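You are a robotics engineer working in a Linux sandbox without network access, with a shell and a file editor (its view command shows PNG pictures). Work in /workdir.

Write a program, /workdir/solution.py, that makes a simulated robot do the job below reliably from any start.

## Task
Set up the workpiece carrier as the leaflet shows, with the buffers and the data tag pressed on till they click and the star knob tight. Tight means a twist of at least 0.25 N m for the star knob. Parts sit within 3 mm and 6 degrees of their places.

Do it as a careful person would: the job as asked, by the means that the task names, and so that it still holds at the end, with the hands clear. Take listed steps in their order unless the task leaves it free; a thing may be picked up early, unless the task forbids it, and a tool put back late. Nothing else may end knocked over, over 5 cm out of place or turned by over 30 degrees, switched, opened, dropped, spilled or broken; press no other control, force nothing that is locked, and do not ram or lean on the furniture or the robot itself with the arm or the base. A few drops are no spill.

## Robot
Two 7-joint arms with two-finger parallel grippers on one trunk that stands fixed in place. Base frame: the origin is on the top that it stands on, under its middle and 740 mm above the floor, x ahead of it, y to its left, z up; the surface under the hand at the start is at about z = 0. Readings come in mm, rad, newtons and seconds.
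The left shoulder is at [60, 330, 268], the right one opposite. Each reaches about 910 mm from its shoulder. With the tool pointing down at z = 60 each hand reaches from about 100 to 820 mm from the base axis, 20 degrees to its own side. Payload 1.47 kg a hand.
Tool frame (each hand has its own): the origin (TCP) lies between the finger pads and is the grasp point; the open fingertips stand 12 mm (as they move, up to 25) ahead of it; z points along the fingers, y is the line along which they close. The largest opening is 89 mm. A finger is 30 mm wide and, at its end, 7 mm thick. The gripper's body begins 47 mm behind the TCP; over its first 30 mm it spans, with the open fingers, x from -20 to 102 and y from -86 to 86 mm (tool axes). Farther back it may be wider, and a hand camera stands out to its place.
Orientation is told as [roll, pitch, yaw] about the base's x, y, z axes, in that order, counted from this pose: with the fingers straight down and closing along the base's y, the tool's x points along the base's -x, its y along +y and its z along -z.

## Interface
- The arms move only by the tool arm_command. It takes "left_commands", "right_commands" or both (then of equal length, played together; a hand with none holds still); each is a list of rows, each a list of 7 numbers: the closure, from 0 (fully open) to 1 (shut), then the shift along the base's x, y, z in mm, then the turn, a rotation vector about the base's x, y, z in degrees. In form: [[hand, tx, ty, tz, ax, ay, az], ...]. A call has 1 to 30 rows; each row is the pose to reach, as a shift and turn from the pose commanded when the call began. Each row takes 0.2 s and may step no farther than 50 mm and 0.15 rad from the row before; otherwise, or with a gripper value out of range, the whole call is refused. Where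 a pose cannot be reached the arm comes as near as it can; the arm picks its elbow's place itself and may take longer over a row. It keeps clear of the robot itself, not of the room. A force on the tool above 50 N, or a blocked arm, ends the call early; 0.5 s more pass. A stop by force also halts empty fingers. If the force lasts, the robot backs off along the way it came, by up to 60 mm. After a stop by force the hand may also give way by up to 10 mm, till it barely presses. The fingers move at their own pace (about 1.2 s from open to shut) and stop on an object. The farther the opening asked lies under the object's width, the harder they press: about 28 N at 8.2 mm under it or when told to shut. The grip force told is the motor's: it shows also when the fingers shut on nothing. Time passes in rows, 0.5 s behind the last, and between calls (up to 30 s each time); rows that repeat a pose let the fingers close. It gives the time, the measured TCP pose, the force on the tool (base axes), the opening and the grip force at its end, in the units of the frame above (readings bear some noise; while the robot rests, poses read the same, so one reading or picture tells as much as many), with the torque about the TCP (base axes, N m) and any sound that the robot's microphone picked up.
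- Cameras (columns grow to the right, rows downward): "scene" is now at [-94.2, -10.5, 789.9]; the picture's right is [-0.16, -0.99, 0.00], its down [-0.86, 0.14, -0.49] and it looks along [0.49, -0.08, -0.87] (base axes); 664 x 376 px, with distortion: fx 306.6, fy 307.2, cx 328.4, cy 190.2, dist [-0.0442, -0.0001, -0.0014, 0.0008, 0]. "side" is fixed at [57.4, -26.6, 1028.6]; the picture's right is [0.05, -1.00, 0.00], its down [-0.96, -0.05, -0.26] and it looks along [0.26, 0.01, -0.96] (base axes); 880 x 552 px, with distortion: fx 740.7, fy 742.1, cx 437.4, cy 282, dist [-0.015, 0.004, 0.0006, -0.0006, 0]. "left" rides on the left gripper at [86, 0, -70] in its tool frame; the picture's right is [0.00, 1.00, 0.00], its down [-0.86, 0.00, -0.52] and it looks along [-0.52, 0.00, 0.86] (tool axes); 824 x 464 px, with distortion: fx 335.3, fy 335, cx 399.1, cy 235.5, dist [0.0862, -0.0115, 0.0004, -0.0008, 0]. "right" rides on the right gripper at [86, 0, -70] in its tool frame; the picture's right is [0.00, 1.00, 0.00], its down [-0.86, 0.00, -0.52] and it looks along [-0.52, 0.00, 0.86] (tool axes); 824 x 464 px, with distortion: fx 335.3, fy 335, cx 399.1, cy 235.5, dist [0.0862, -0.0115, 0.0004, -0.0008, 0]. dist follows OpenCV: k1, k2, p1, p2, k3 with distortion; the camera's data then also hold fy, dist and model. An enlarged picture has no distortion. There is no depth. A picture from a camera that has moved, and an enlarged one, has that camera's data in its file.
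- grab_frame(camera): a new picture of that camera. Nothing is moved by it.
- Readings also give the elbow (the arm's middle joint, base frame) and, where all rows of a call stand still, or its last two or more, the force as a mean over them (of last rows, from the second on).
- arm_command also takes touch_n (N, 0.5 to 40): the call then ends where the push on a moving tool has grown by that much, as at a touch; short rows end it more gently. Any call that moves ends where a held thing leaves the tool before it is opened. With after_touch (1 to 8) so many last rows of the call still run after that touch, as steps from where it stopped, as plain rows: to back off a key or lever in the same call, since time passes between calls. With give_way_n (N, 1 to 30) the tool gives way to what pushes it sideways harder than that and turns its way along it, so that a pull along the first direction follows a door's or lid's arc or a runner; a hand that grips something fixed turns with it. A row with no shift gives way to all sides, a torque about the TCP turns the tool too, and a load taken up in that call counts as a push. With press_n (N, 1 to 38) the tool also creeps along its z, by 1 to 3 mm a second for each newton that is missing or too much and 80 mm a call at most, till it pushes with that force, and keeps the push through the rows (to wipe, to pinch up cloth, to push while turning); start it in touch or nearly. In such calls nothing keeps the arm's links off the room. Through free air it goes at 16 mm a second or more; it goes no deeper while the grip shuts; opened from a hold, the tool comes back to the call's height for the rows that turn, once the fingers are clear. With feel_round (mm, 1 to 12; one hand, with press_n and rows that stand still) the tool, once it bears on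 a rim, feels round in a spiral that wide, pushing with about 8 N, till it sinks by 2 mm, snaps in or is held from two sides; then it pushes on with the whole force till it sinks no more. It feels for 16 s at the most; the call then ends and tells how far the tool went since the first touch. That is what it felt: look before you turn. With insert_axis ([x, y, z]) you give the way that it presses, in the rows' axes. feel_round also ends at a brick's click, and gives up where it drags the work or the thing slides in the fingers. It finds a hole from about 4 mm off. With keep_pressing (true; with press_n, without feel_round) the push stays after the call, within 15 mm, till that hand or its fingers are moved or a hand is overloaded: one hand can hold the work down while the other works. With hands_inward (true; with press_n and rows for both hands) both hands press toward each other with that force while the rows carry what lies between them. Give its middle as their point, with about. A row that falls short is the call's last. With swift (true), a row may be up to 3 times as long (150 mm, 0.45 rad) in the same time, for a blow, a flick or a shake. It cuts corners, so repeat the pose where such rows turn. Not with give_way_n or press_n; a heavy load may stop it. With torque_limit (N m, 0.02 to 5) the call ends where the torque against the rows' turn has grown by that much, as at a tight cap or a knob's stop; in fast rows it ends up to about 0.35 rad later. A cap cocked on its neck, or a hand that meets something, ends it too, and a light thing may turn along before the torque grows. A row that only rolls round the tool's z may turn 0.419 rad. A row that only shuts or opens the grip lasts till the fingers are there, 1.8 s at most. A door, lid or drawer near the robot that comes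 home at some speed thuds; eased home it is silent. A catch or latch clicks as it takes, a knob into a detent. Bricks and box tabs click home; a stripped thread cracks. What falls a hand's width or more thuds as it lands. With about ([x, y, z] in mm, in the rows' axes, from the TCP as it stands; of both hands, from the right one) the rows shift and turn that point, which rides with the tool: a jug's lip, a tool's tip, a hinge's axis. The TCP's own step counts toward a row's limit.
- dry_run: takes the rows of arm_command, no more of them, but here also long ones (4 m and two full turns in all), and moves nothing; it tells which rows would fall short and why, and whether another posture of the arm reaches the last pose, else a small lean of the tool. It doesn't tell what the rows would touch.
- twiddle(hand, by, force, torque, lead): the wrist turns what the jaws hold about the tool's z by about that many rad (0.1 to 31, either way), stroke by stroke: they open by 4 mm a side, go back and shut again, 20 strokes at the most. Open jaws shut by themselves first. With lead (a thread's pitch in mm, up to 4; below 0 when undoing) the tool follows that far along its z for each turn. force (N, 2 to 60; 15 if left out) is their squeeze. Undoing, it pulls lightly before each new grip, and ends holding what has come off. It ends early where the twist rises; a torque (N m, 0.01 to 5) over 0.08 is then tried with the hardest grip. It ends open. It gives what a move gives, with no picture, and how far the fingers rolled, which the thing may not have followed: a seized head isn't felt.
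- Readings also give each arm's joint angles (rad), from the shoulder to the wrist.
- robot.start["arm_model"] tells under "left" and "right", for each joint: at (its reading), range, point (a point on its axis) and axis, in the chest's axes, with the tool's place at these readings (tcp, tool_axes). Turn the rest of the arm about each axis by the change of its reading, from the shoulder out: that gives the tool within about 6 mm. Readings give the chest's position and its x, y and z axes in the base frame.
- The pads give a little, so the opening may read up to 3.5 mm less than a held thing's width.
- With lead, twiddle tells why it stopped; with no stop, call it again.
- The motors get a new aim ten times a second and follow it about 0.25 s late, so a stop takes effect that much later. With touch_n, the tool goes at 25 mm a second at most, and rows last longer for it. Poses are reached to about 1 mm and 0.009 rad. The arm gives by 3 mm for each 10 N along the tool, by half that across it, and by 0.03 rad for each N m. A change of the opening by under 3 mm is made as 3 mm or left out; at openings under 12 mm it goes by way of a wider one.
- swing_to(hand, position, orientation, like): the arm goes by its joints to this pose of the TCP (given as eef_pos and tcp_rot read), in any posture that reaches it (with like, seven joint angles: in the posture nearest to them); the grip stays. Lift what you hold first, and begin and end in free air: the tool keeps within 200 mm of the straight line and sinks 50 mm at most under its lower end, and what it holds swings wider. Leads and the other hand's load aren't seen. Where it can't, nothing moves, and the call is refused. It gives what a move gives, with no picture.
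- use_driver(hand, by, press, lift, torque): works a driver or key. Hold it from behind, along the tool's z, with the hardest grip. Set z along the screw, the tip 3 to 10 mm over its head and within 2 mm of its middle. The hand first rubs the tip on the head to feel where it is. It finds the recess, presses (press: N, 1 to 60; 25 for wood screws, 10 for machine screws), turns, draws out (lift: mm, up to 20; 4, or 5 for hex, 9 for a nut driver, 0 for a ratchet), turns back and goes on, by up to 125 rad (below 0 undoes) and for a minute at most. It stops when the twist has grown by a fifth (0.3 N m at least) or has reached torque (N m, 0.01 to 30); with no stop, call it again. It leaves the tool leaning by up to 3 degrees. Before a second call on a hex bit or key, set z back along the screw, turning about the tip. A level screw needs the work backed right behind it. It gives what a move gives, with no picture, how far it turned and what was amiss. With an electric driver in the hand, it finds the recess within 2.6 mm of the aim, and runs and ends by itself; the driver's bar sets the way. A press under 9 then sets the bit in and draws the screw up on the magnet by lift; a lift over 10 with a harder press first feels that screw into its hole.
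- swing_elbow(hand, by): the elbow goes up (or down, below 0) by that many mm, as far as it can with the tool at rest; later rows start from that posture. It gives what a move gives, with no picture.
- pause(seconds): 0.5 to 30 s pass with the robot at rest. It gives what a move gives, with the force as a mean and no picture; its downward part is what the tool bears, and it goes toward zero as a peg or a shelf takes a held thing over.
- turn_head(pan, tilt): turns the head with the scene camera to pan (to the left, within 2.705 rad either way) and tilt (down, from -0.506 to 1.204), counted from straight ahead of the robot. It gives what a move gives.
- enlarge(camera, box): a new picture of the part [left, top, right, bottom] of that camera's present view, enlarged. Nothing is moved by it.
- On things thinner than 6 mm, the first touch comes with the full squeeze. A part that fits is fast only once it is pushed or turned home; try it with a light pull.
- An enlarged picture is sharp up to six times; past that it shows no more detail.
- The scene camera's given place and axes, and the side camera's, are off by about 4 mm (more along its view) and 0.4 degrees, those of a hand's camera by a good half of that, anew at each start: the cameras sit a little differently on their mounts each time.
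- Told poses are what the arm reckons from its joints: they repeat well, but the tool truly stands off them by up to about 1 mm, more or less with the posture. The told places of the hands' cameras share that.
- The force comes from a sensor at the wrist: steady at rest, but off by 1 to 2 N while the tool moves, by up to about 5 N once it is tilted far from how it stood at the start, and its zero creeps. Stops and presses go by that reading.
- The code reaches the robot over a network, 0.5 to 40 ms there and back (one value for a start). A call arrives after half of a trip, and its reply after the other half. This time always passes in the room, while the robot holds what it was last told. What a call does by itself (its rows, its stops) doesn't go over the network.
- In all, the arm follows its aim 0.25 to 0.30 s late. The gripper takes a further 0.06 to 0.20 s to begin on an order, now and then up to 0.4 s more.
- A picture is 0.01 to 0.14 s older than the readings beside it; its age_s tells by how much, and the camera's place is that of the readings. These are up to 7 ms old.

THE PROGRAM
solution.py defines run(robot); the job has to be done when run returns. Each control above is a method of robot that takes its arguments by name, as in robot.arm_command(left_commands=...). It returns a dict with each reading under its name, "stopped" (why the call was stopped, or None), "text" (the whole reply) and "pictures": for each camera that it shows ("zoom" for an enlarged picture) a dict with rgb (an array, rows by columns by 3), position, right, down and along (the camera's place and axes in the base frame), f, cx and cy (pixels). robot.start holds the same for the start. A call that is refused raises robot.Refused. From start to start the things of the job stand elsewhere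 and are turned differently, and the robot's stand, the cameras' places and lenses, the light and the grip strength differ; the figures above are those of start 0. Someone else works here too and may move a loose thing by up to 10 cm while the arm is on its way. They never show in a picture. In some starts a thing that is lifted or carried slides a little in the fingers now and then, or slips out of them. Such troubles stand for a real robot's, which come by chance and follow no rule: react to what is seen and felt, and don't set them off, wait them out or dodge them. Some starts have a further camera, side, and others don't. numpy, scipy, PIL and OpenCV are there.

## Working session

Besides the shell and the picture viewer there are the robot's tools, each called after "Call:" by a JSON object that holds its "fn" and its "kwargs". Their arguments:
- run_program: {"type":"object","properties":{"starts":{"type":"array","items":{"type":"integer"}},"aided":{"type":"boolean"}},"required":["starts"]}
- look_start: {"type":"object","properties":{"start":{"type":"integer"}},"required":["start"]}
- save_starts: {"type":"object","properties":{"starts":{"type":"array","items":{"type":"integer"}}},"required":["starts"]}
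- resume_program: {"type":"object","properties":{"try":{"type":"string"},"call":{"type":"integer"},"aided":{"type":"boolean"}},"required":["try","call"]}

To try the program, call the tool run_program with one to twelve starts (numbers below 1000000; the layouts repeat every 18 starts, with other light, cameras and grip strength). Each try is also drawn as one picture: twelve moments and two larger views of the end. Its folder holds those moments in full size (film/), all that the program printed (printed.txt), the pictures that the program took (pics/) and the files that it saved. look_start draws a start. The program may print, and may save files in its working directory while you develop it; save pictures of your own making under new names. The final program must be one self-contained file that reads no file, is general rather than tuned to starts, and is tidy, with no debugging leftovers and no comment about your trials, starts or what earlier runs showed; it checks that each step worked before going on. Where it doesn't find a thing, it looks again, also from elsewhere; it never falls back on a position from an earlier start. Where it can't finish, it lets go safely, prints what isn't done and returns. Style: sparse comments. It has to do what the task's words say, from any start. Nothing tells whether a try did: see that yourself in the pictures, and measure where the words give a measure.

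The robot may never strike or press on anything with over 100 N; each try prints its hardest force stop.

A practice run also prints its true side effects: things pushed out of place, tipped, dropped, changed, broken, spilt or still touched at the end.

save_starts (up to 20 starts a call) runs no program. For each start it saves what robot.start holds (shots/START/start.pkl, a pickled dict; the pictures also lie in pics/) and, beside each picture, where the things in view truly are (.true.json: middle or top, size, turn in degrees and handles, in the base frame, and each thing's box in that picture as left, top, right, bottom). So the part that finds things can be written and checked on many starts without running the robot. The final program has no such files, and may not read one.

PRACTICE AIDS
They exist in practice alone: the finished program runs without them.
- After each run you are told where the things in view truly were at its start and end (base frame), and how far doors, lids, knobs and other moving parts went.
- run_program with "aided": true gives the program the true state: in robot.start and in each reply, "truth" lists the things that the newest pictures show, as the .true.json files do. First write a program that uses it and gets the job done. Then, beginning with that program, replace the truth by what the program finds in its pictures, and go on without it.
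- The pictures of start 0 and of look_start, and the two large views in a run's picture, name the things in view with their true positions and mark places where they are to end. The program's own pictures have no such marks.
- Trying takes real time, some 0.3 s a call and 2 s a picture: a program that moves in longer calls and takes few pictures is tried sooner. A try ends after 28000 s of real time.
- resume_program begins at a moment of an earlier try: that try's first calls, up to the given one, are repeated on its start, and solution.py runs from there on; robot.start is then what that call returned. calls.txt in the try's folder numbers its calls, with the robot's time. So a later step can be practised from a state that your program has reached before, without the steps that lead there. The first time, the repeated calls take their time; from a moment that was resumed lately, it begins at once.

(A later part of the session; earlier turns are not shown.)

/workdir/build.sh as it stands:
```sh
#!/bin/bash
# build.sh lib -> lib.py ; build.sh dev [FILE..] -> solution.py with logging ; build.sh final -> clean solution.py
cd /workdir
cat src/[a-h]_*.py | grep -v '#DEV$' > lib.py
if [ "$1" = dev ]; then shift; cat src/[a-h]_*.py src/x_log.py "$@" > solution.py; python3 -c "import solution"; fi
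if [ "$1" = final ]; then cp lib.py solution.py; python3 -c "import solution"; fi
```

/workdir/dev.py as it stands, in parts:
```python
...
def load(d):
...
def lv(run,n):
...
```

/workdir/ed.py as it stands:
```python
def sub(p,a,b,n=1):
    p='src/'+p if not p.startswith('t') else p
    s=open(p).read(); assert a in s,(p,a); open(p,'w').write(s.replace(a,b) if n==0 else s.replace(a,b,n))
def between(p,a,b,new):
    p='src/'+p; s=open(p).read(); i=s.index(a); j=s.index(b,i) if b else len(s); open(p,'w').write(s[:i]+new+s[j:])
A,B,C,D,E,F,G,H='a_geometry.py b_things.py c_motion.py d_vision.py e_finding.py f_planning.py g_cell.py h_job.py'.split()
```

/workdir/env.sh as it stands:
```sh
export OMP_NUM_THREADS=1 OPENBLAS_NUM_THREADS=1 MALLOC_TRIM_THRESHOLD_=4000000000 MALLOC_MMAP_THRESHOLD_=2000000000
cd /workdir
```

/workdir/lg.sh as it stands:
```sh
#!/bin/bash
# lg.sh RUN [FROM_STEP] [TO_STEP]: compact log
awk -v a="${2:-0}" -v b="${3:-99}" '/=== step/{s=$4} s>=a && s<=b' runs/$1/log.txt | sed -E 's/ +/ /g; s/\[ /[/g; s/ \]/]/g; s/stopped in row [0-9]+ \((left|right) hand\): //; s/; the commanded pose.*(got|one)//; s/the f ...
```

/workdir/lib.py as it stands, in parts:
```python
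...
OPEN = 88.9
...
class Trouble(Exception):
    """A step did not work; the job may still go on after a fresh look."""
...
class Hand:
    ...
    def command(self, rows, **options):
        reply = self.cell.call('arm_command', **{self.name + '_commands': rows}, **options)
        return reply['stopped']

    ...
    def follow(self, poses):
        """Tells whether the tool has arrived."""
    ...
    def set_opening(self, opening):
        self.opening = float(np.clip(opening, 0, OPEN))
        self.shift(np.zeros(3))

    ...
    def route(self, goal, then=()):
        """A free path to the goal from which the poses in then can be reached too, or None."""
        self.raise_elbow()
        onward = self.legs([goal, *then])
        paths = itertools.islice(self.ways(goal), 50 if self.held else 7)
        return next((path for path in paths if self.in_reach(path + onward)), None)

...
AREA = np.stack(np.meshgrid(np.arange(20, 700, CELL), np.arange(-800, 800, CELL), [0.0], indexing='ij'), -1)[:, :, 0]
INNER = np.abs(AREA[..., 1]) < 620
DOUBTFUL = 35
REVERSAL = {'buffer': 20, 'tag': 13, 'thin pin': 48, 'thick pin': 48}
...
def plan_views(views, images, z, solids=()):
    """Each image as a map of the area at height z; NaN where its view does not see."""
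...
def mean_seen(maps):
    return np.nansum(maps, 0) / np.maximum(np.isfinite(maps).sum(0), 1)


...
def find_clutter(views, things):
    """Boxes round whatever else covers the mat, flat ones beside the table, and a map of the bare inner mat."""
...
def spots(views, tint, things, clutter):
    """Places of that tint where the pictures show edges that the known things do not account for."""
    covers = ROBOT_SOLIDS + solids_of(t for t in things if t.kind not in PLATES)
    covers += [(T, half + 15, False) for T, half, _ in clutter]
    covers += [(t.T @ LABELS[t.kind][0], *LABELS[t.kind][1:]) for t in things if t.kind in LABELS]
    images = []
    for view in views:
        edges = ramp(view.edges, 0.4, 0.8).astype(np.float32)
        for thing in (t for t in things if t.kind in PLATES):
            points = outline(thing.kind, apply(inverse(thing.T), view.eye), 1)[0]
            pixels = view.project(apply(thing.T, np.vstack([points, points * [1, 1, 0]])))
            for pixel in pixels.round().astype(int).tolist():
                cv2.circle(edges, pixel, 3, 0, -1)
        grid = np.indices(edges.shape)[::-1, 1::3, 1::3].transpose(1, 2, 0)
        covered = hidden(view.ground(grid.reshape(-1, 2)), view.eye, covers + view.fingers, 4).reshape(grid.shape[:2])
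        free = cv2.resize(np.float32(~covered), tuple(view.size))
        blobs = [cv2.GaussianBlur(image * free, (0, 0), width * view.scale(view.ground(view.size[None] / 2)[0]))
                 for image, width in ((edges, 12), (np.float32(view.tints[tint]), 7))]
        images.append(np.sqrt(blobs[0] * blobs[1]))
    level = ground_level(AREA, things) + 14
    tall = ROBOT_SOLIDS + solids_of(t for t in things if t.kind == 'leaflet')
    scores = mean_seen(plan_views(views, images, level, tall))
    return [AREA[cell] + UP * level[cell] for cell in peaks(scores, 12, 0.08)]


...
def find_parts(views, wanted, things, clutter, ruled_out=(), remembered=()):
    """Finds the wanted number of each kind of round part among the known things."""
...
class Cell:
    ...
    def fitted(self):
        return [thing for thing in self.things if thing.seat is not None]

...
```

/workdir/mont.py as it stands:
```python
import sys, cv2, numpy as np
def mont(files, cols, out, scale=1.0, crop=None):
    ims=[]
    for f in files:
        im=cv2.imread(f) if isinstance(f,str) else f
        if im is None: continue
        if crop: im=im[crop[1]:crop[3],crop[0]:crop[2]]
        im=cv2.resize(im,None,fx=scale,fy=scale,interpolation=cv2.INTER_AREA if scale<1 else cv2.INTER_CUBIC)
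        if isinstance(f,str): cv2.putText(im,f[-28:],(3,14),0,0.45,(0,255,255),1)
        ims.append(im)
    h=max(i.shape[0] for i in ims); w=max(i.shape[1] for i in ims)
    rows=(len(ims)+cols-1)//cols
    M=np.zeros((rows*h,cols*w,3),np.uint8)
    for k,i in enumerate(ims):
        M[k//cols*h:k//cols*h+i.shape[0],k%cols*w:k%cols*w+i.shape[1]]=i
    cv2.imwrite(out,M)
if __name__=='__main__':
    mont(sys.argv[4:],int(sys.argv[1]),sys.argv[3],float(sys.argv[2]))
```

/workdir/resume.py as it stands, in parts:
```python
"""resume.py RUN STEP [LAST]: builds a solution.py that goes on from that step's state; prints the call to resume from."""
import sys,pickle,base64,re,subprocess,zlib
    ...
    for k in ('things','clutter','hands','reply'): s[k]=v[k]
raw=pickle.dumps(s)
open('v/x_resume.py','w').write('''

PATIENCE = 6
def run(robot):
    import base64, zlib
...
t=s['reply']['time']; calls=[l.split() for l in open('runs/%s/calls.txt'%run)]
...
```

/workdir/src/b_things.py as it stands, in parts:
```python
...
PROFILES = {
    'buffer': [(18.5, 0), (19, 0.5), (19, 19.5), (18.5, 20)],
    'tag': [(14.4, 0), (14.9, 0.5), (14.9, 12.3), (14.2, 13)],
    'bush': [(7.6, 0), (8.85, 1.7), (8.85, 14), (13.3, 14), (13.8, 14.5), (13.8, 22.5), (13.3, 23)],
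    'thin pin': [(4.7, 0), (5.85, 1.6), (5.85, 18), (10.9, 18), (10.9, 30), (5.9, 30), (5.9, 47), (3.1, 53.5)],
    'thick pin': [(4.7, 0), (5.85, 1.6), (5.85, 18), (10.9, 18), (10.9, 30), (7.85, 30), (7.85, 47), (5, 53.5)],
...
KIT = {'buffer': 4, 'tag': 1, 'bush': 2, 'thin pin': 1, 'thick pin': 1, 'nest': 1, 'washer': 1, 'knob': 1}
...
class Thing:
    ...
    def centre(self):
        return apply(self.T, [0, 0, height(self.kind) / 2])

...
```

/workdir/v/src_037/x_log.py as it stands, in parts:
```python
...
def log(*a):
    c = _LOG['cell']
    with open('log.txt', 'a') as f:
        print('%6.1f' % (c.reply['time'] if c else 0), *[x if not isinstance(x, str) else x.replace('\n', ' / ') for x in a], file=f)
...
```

```bash
cd /workdir && . ./env.sh && cat > t40.py <<'E'
from dev import *
for run in sys.argv[1:]:
    n=len(glob.glob('runs/%s/v*.pkl'%run)); S=[]
    for k in range(1,n+1):
        s=pickle.load(open('runs/%s/v%03d.pkl'%(run,k),'rb'))
        if s['T'][2,3]>370: S.append(k)
    z=lv(run,10); V=[lv(run,k) for k in S[:4]]
    for v in V: d=z.s['hands'][v.hand.name=='right']; v.hand.mat=d['mat']; v.hand.mount=d['mount']
    cl,bare=find_clutter(V,[t for t in z.things if t.kind not in PROFILES])
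    for r in range(min(len(S)//4,3)):
        W=V if r==0 else [lv(run,k) for k in S[4*r:4*r+4]]
        things=z.things if r==0 else lv(run,S[4*r+3]+1).things
        t0=time.time(); extra=find_parts(W,{k:1 for k in KIT},things,cl)
        print(run,r,[(t.kind,*map(int,t.centre[:2]),round(t.score)) for t in extra],round(time.time()-t0),flush=True)
E
(timeout 570 python3 t40.py 038_start184 035_start159 035_start154 > v/o1.txt &  timeout 570 python3 t40.py 035_start167 035_start173 033_start149 > v/o2.txt; wait); cat v/o1.txt v/o2.txt
```

```text
038_start184 0 [('buffer', 555, -260, 9), ('thin pin', 522, 141, 29), ('washer', 518, -262, 20)] 15
038_start184 1 [('thick pin', 614, 72, 12), ('thin pin', 566, 88, 22), ('washer', 518, -258, 16)] 21
038_start184 2 [('thin pin', 142, -228, 54), ('washer', 207, 336, 12)] 14
035_start159 0 [('thick pin', 583, 462, 4), ('washer', 414, 172, 57), ('thin pin', 562, -180, 16)] 14
035_start159 1 [('thick pin', 632, 474, 6), ('thin pin', 537, -132, 34), ('washer', 536, -167, 23)] 24
035_start159 2 [('thick pin', 584, 457, 9), ('thin pin', 542, -86, 40), ('washer', 538, -57, 20)] 13
035_start154 0 [('thin pin', 257, -122, 11), ('washer', 563, 242, 5)] 10
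035_start154 1 [('buffer', 604, 182, 16), ('thick pin', 471, 236, 9), ('thin pin', 571, 171, 29), ('washer', 610, -52, 21)] 23
035_start154 2 [('washer', 303, -304, 18), ('thin pin', 465, 236, 11)] 9
035_start167 0 [('buffer', 277, 790, 21), ('thick pin', 299, 802, 20), ('washer', 330, 91, 20), ('thin pin', 592, 342, 6)] 22Traceback (most recent call last):
  File "/workdir/t40.py", line 13, in <module>
    t0=time.time(); extra=find_parts(W,{k:1 for k in KIT},things,cl)
                          ~~~~~~~~~~^^^^^^^^^^^^^^^^^^^^^^^^^^^^^^^^
  File "/workdir/lib.py", line 1240, in find_parts
    places = spots(views, tint, things + parts, clutter)[:most]
             ~~~~~^^^^^^^^^^^^^^^^^^^^^^^^^^^^^^^^^^^^^^
  File "/workdir/lib.py", line 1061, in spots
    for image, width in ((edges, 12), (np.float32(view.tints[tint]), 7))]
                                                  ^^^^^^^^^^
    val = self.func(instance)
  File "/workdir/lib.py", line 774, in tints
    return tints(self.smooth(1.6), self.hand.mat)
  File "/workdir/lib.py", line 725, in tints
    r, g, b = np.moveaxis(np.log(rgb / mat + 0.08), -1, 0)
                                 ~~~~^~~~~
TypeError: unsupported operand type(s) for /: 'float' and 'NoneType'
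```

```bash
cd /workdir && . ./env.sh && cat > e.py <<'E'
from ed import *
sub(E,"INNER = np.abs(AREA[..., 1]) < 620\n","INNER, SEARCHED = (np.abs(AREA[..., 1]) < limit for limit in (620, 740))\n")
sub(E,"    scores = mean_seen(plan_views(views, images, level, tall))\n","    scores = mean_seen(plan_views(views, images, level, tall)) * SEARCHED\n")
E
python3 e.py; ./build.sh lib; python3 - <<'E'
s=open('resume.py').read()
s=s.replace("raw=pickle.dumps(s)\n","""if s['bare'] is not None:
    from dev import lv,find_clutter,PROFILES
    z=lv(run,10); V=[lv(run,k) for k in range(1,5)]
    for w in V: d=z.s['hands'][w.hand.name=='right']; w.hand.mat=d['mat']; w.hand.mount=d['mount']
    s['clutter'],s['bare']=find_clutter(V,[t for t in z.things if t.kind not in PROFILES])
raw=pickle.dumps(s)
""").replace("PATIENCE = 6\n","")
open('resume.py','w').write(s)
E
python3 resume.py 038_start184 3 3 42
```

```text
393.0 [['220', '393.0', 's', 'arm_command'], ['221', '393.0', 's', 'enlarge']]
```

Call:
{"fn": "resume_program", "kwargs": {"try": "038_start184", "call": 221}}

```text
start 184: the program ran to its end; ended at 542 s after 76 calls; force stops 0; side effects: none; picture: runs/041_start184/film.png
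truly, at the start (base frame, mm): carrier plate middle [276.0, 15.0, 39.0], turned -94.0 degrees; brass bush middle [253.0, -99.0, 18.0], turned 170.0 degrees; thin locating pin middle [483.0, -280.0, 11.0], turned -64.0 degrees; brass bush middle [238.0, -388.0, 12.0], turned 50.0 degrees; thick locating pin middle [143.0, -228.0, 11.0], turned 87.0 degrees; nest plate middle [385.0, -235.0, 38.0], turned -90.0 degrees; thick washer middle [355.0, 171.0, 14.0], turned 116.0 degrees; corner buffer middle [373.0, 363.0, 22.0], turned 95.0 degrees; corner buffer middle [445.0, 209.0, 16.0], turned 107.0 degrees; corner buffer middle [310.0, 281.0, 22.0], turned -99.0 degrees; corner buffer middle [409.0, 302.0, 22.0], turned -76.0 degrees; star knob middle [239.0, 206.0, 26.0], turned 104.0 degrees; data tag middle [260.0, 330.0, 19.0], turned 90.0 degrees; leaflet middle [571.0, -58.0, 133.0], turned -91.0 degrees; buffer board middle [320.0, 270.0, 9.0], turned -90.0 degrees; pin board middle [320.0, -235.0, 15.0], turned -90.0 degrees
truly, at the end (base frame, mm): carrier plate middle [276.0, 14.0, 39.0], turned -94.0 degrees; brass bush middle [253.0, -99.0, 18.0], turned 170.0 degrees; thin locating pin middle [483.0, -280.0, 11.0], turned -64.0 degrees; brass bush middle [238.0, -388.0, 12.0], turned 50.0 degrees; thick locating pin middle [143.0, -228.0, 11.0], turned 87.0 degrees; nest plate middle [385.0, -235.0, 38.0], turned -90.0 degrees; thick washer middle [355.0, 171.0, 14.0], turned 115.0 degrees; corner buffer middle [334.0, -74.0, 30.0], turned 40.0 degrees; corner buffer middle [206.0, -65.0, 30.0], turned -125.0 degrees; corner buffer middle [217.0, 103.0, 30.0], turned -153.0 degrees; corner buffer middle [345.0, 94.0, 30.0], turned -61.0 degrees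; star knob middle [239.0, 206.0, 26.0], turned 104.0 degrees; data tag middle [260.0, 330.0, 19.0], turned 90.0 degrees; pin board middle [320.0, -235.0, 15.0], turned -90.0 degrees; orange wiper middle [302.0, 557.0, 19.0], its own corners [[203.0, 536.0, 26.0], [215.0, 613.0, 1.0], [401.0, 656.0, 1.0], [273.0, 512.0, 10.0]], 28% lying open; leaflet middle [571.0, -58.0, 133.0], turned -91.0 degrees
```

```bash
cd /workdir && . ./env.sh && W=170 ./lg.sh 041_start184 | grep -v "elbow\|things" | head -40; grep -c "heard: snap" runs/041_start184/trace.txt; for r in 144 146 156 161; do python3 - <<E
import pickle,glob
L=[l for l in open('runs/036_start$r/log.txt') if 'DROP' in l][0]; t=float(L.split()[0])
for f in sorted(glob.glob('runs/036_start$r/v*.pkl')):
    s=pickle.load(open(f,'rb'))
    if s['reply']['time']>t: print($r,f,s['reply']['time']); break
E
done
```

```text
 394.0 === step 3 buffer
 404.1 inspect buffer [207.01 -65.38 30.48] [1, 2] [('buffer', 180, 119), ('buffer', 2, 77), ('buffer', 1, 77), ('buffer', 1, 77)] [205.7 -65.88 29.94]
 404.1 plan right 17.16 b 150 w 38 10 [0.35 -0.35 -0.87] [443. -551. 35.] [0.38 0.66 -0.64]
 449.1 pregrasp 3 0.9 223 [0.68 0.13 -0.27]
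 453.6 down [0.54 0.66 -0.31] False [205.77 -65.75 30.] 180
 455.4 shut 37.6 38 [0.8 2.5 0.3]
 474.7 set down [1. -0.14 -0.13] True [0.5 -0.2 1.5]
 482.7 inspect buffer [451.42 -535.11 19.52] [4, 5] [('buffer', 90, 79), ('buffer', 90, 78), ('buffer', 90, 75), ('buffer', 90, 74)] [450.09 -539.68 18.3]
 487.2 inspect buffer [450.09 -539.68 18.3] [4, 5, 6] [('buffer', 90, 90), ('buffer', 90, 90), ('buffer', 90, 90), ('buffer', 90, 76)] [450.26 -540.07 17.65]
 487.2 plan right 8.52 b 60 w 38 10 final [-0.26 -0.42 -0.87] [218. -69. 47.] [-0.82 0.28 -0.5]
 500.2 pregrasp 7 0.89 291 [-0.57 -0.31 -0.83]
 504.6 down [0.28 0.81 -0.06] False [450. -539.95 18.28] 90
 506.4 shut 34.9 38 [-0.3 0. -0.1]
 518.4 in hand 0.88 [0.88 0.81 0.81 0.81 0.81 0.2 0.75] [1.28 -0.58 -0.4] 0.2
 518.4 carrier 8 0.89 322 [-1.42 0.33 0.05] 0.1
 524.4 lower 6 [0.23 -0.2 1.83] True
 526.6 carrier 9 0.86 532 [-0.3 -0.18 0.29] 0.08
 526.6 seat buffer 0.87 [0.01 -0.07 0.79] 0.0
 531.7 carrier 10 0.89 364 [-0.19 -0.22 0.22] 0.05
 539.0 fasten [0.57 0.16 -3.27] True
 541.9 carrier 11 0.87 442 [-0.04 -0.18 -0.1] -0.16
 541.9 seat buffer 0.85 [0.21 -0.01 -0.41] 0.2
1
144 runs/036_start144/v070.pkl 575.0
146 runs/036_start146/v067.pkl 539.4
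156 runs/036_start156/v070.pkl 600.0
161 runs/036_start161/v069.pkl 577.0
```

```bash
cd /workdir && . ./env.sh && cat > v/x_stress.py <<'E'

_carry, _dropped, _rng = carry, {}, []
def carry(hand, goal, then):
    if not _rng:
        _rng.append(np.random.default_rng(int(abs(np.sum(hand.cell.robot.start['left_eef_pos'])) * 10) + 1))
    rng, key = _rng[0], len(hand.cell.fitted())
    chance = {'nest': 0.9, 'buffer': 0.22, 'washer': 0.6, 'knob': 0.4, 'tag': 0.45}.get(hand.held.kind, 0.3)
    if not _dropped.get(key) and rng.random() < chance:
        path = hand.route(goal, then)
        if path and len(path) > 5:
            _dropped[key] = 1
            k = int(rng.uniform(0.15, 1.0) * (len(path) - 4))
            if k > 2:
                hand.follow(path[:k - 2])
            rows = hand.rows(path[max(k - 2, 0):k + 3])
            for row in rows[2:]:
                row[0] = 1 - min(hand.gap + 6, 80) / OPEN
            log('DROP', hand.held.kind, path[k][:3, 3], goal[:3, 3])
            hand.command(rows, touch_n=None) if False else hand.command(rows)
            hand.set_opening(hand.opening)
            raise Trouble('test drop')
    return _carry(hand, goal, then)
E
sed -i 's/hand.command(rows, touch_n=None) if False else hand.command(rows)/hand.command(rows)/' v/x_stress.py; ./build.sh dev v/x_stress.py; cp -r src v/src_042
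```

```text
(no output)
```

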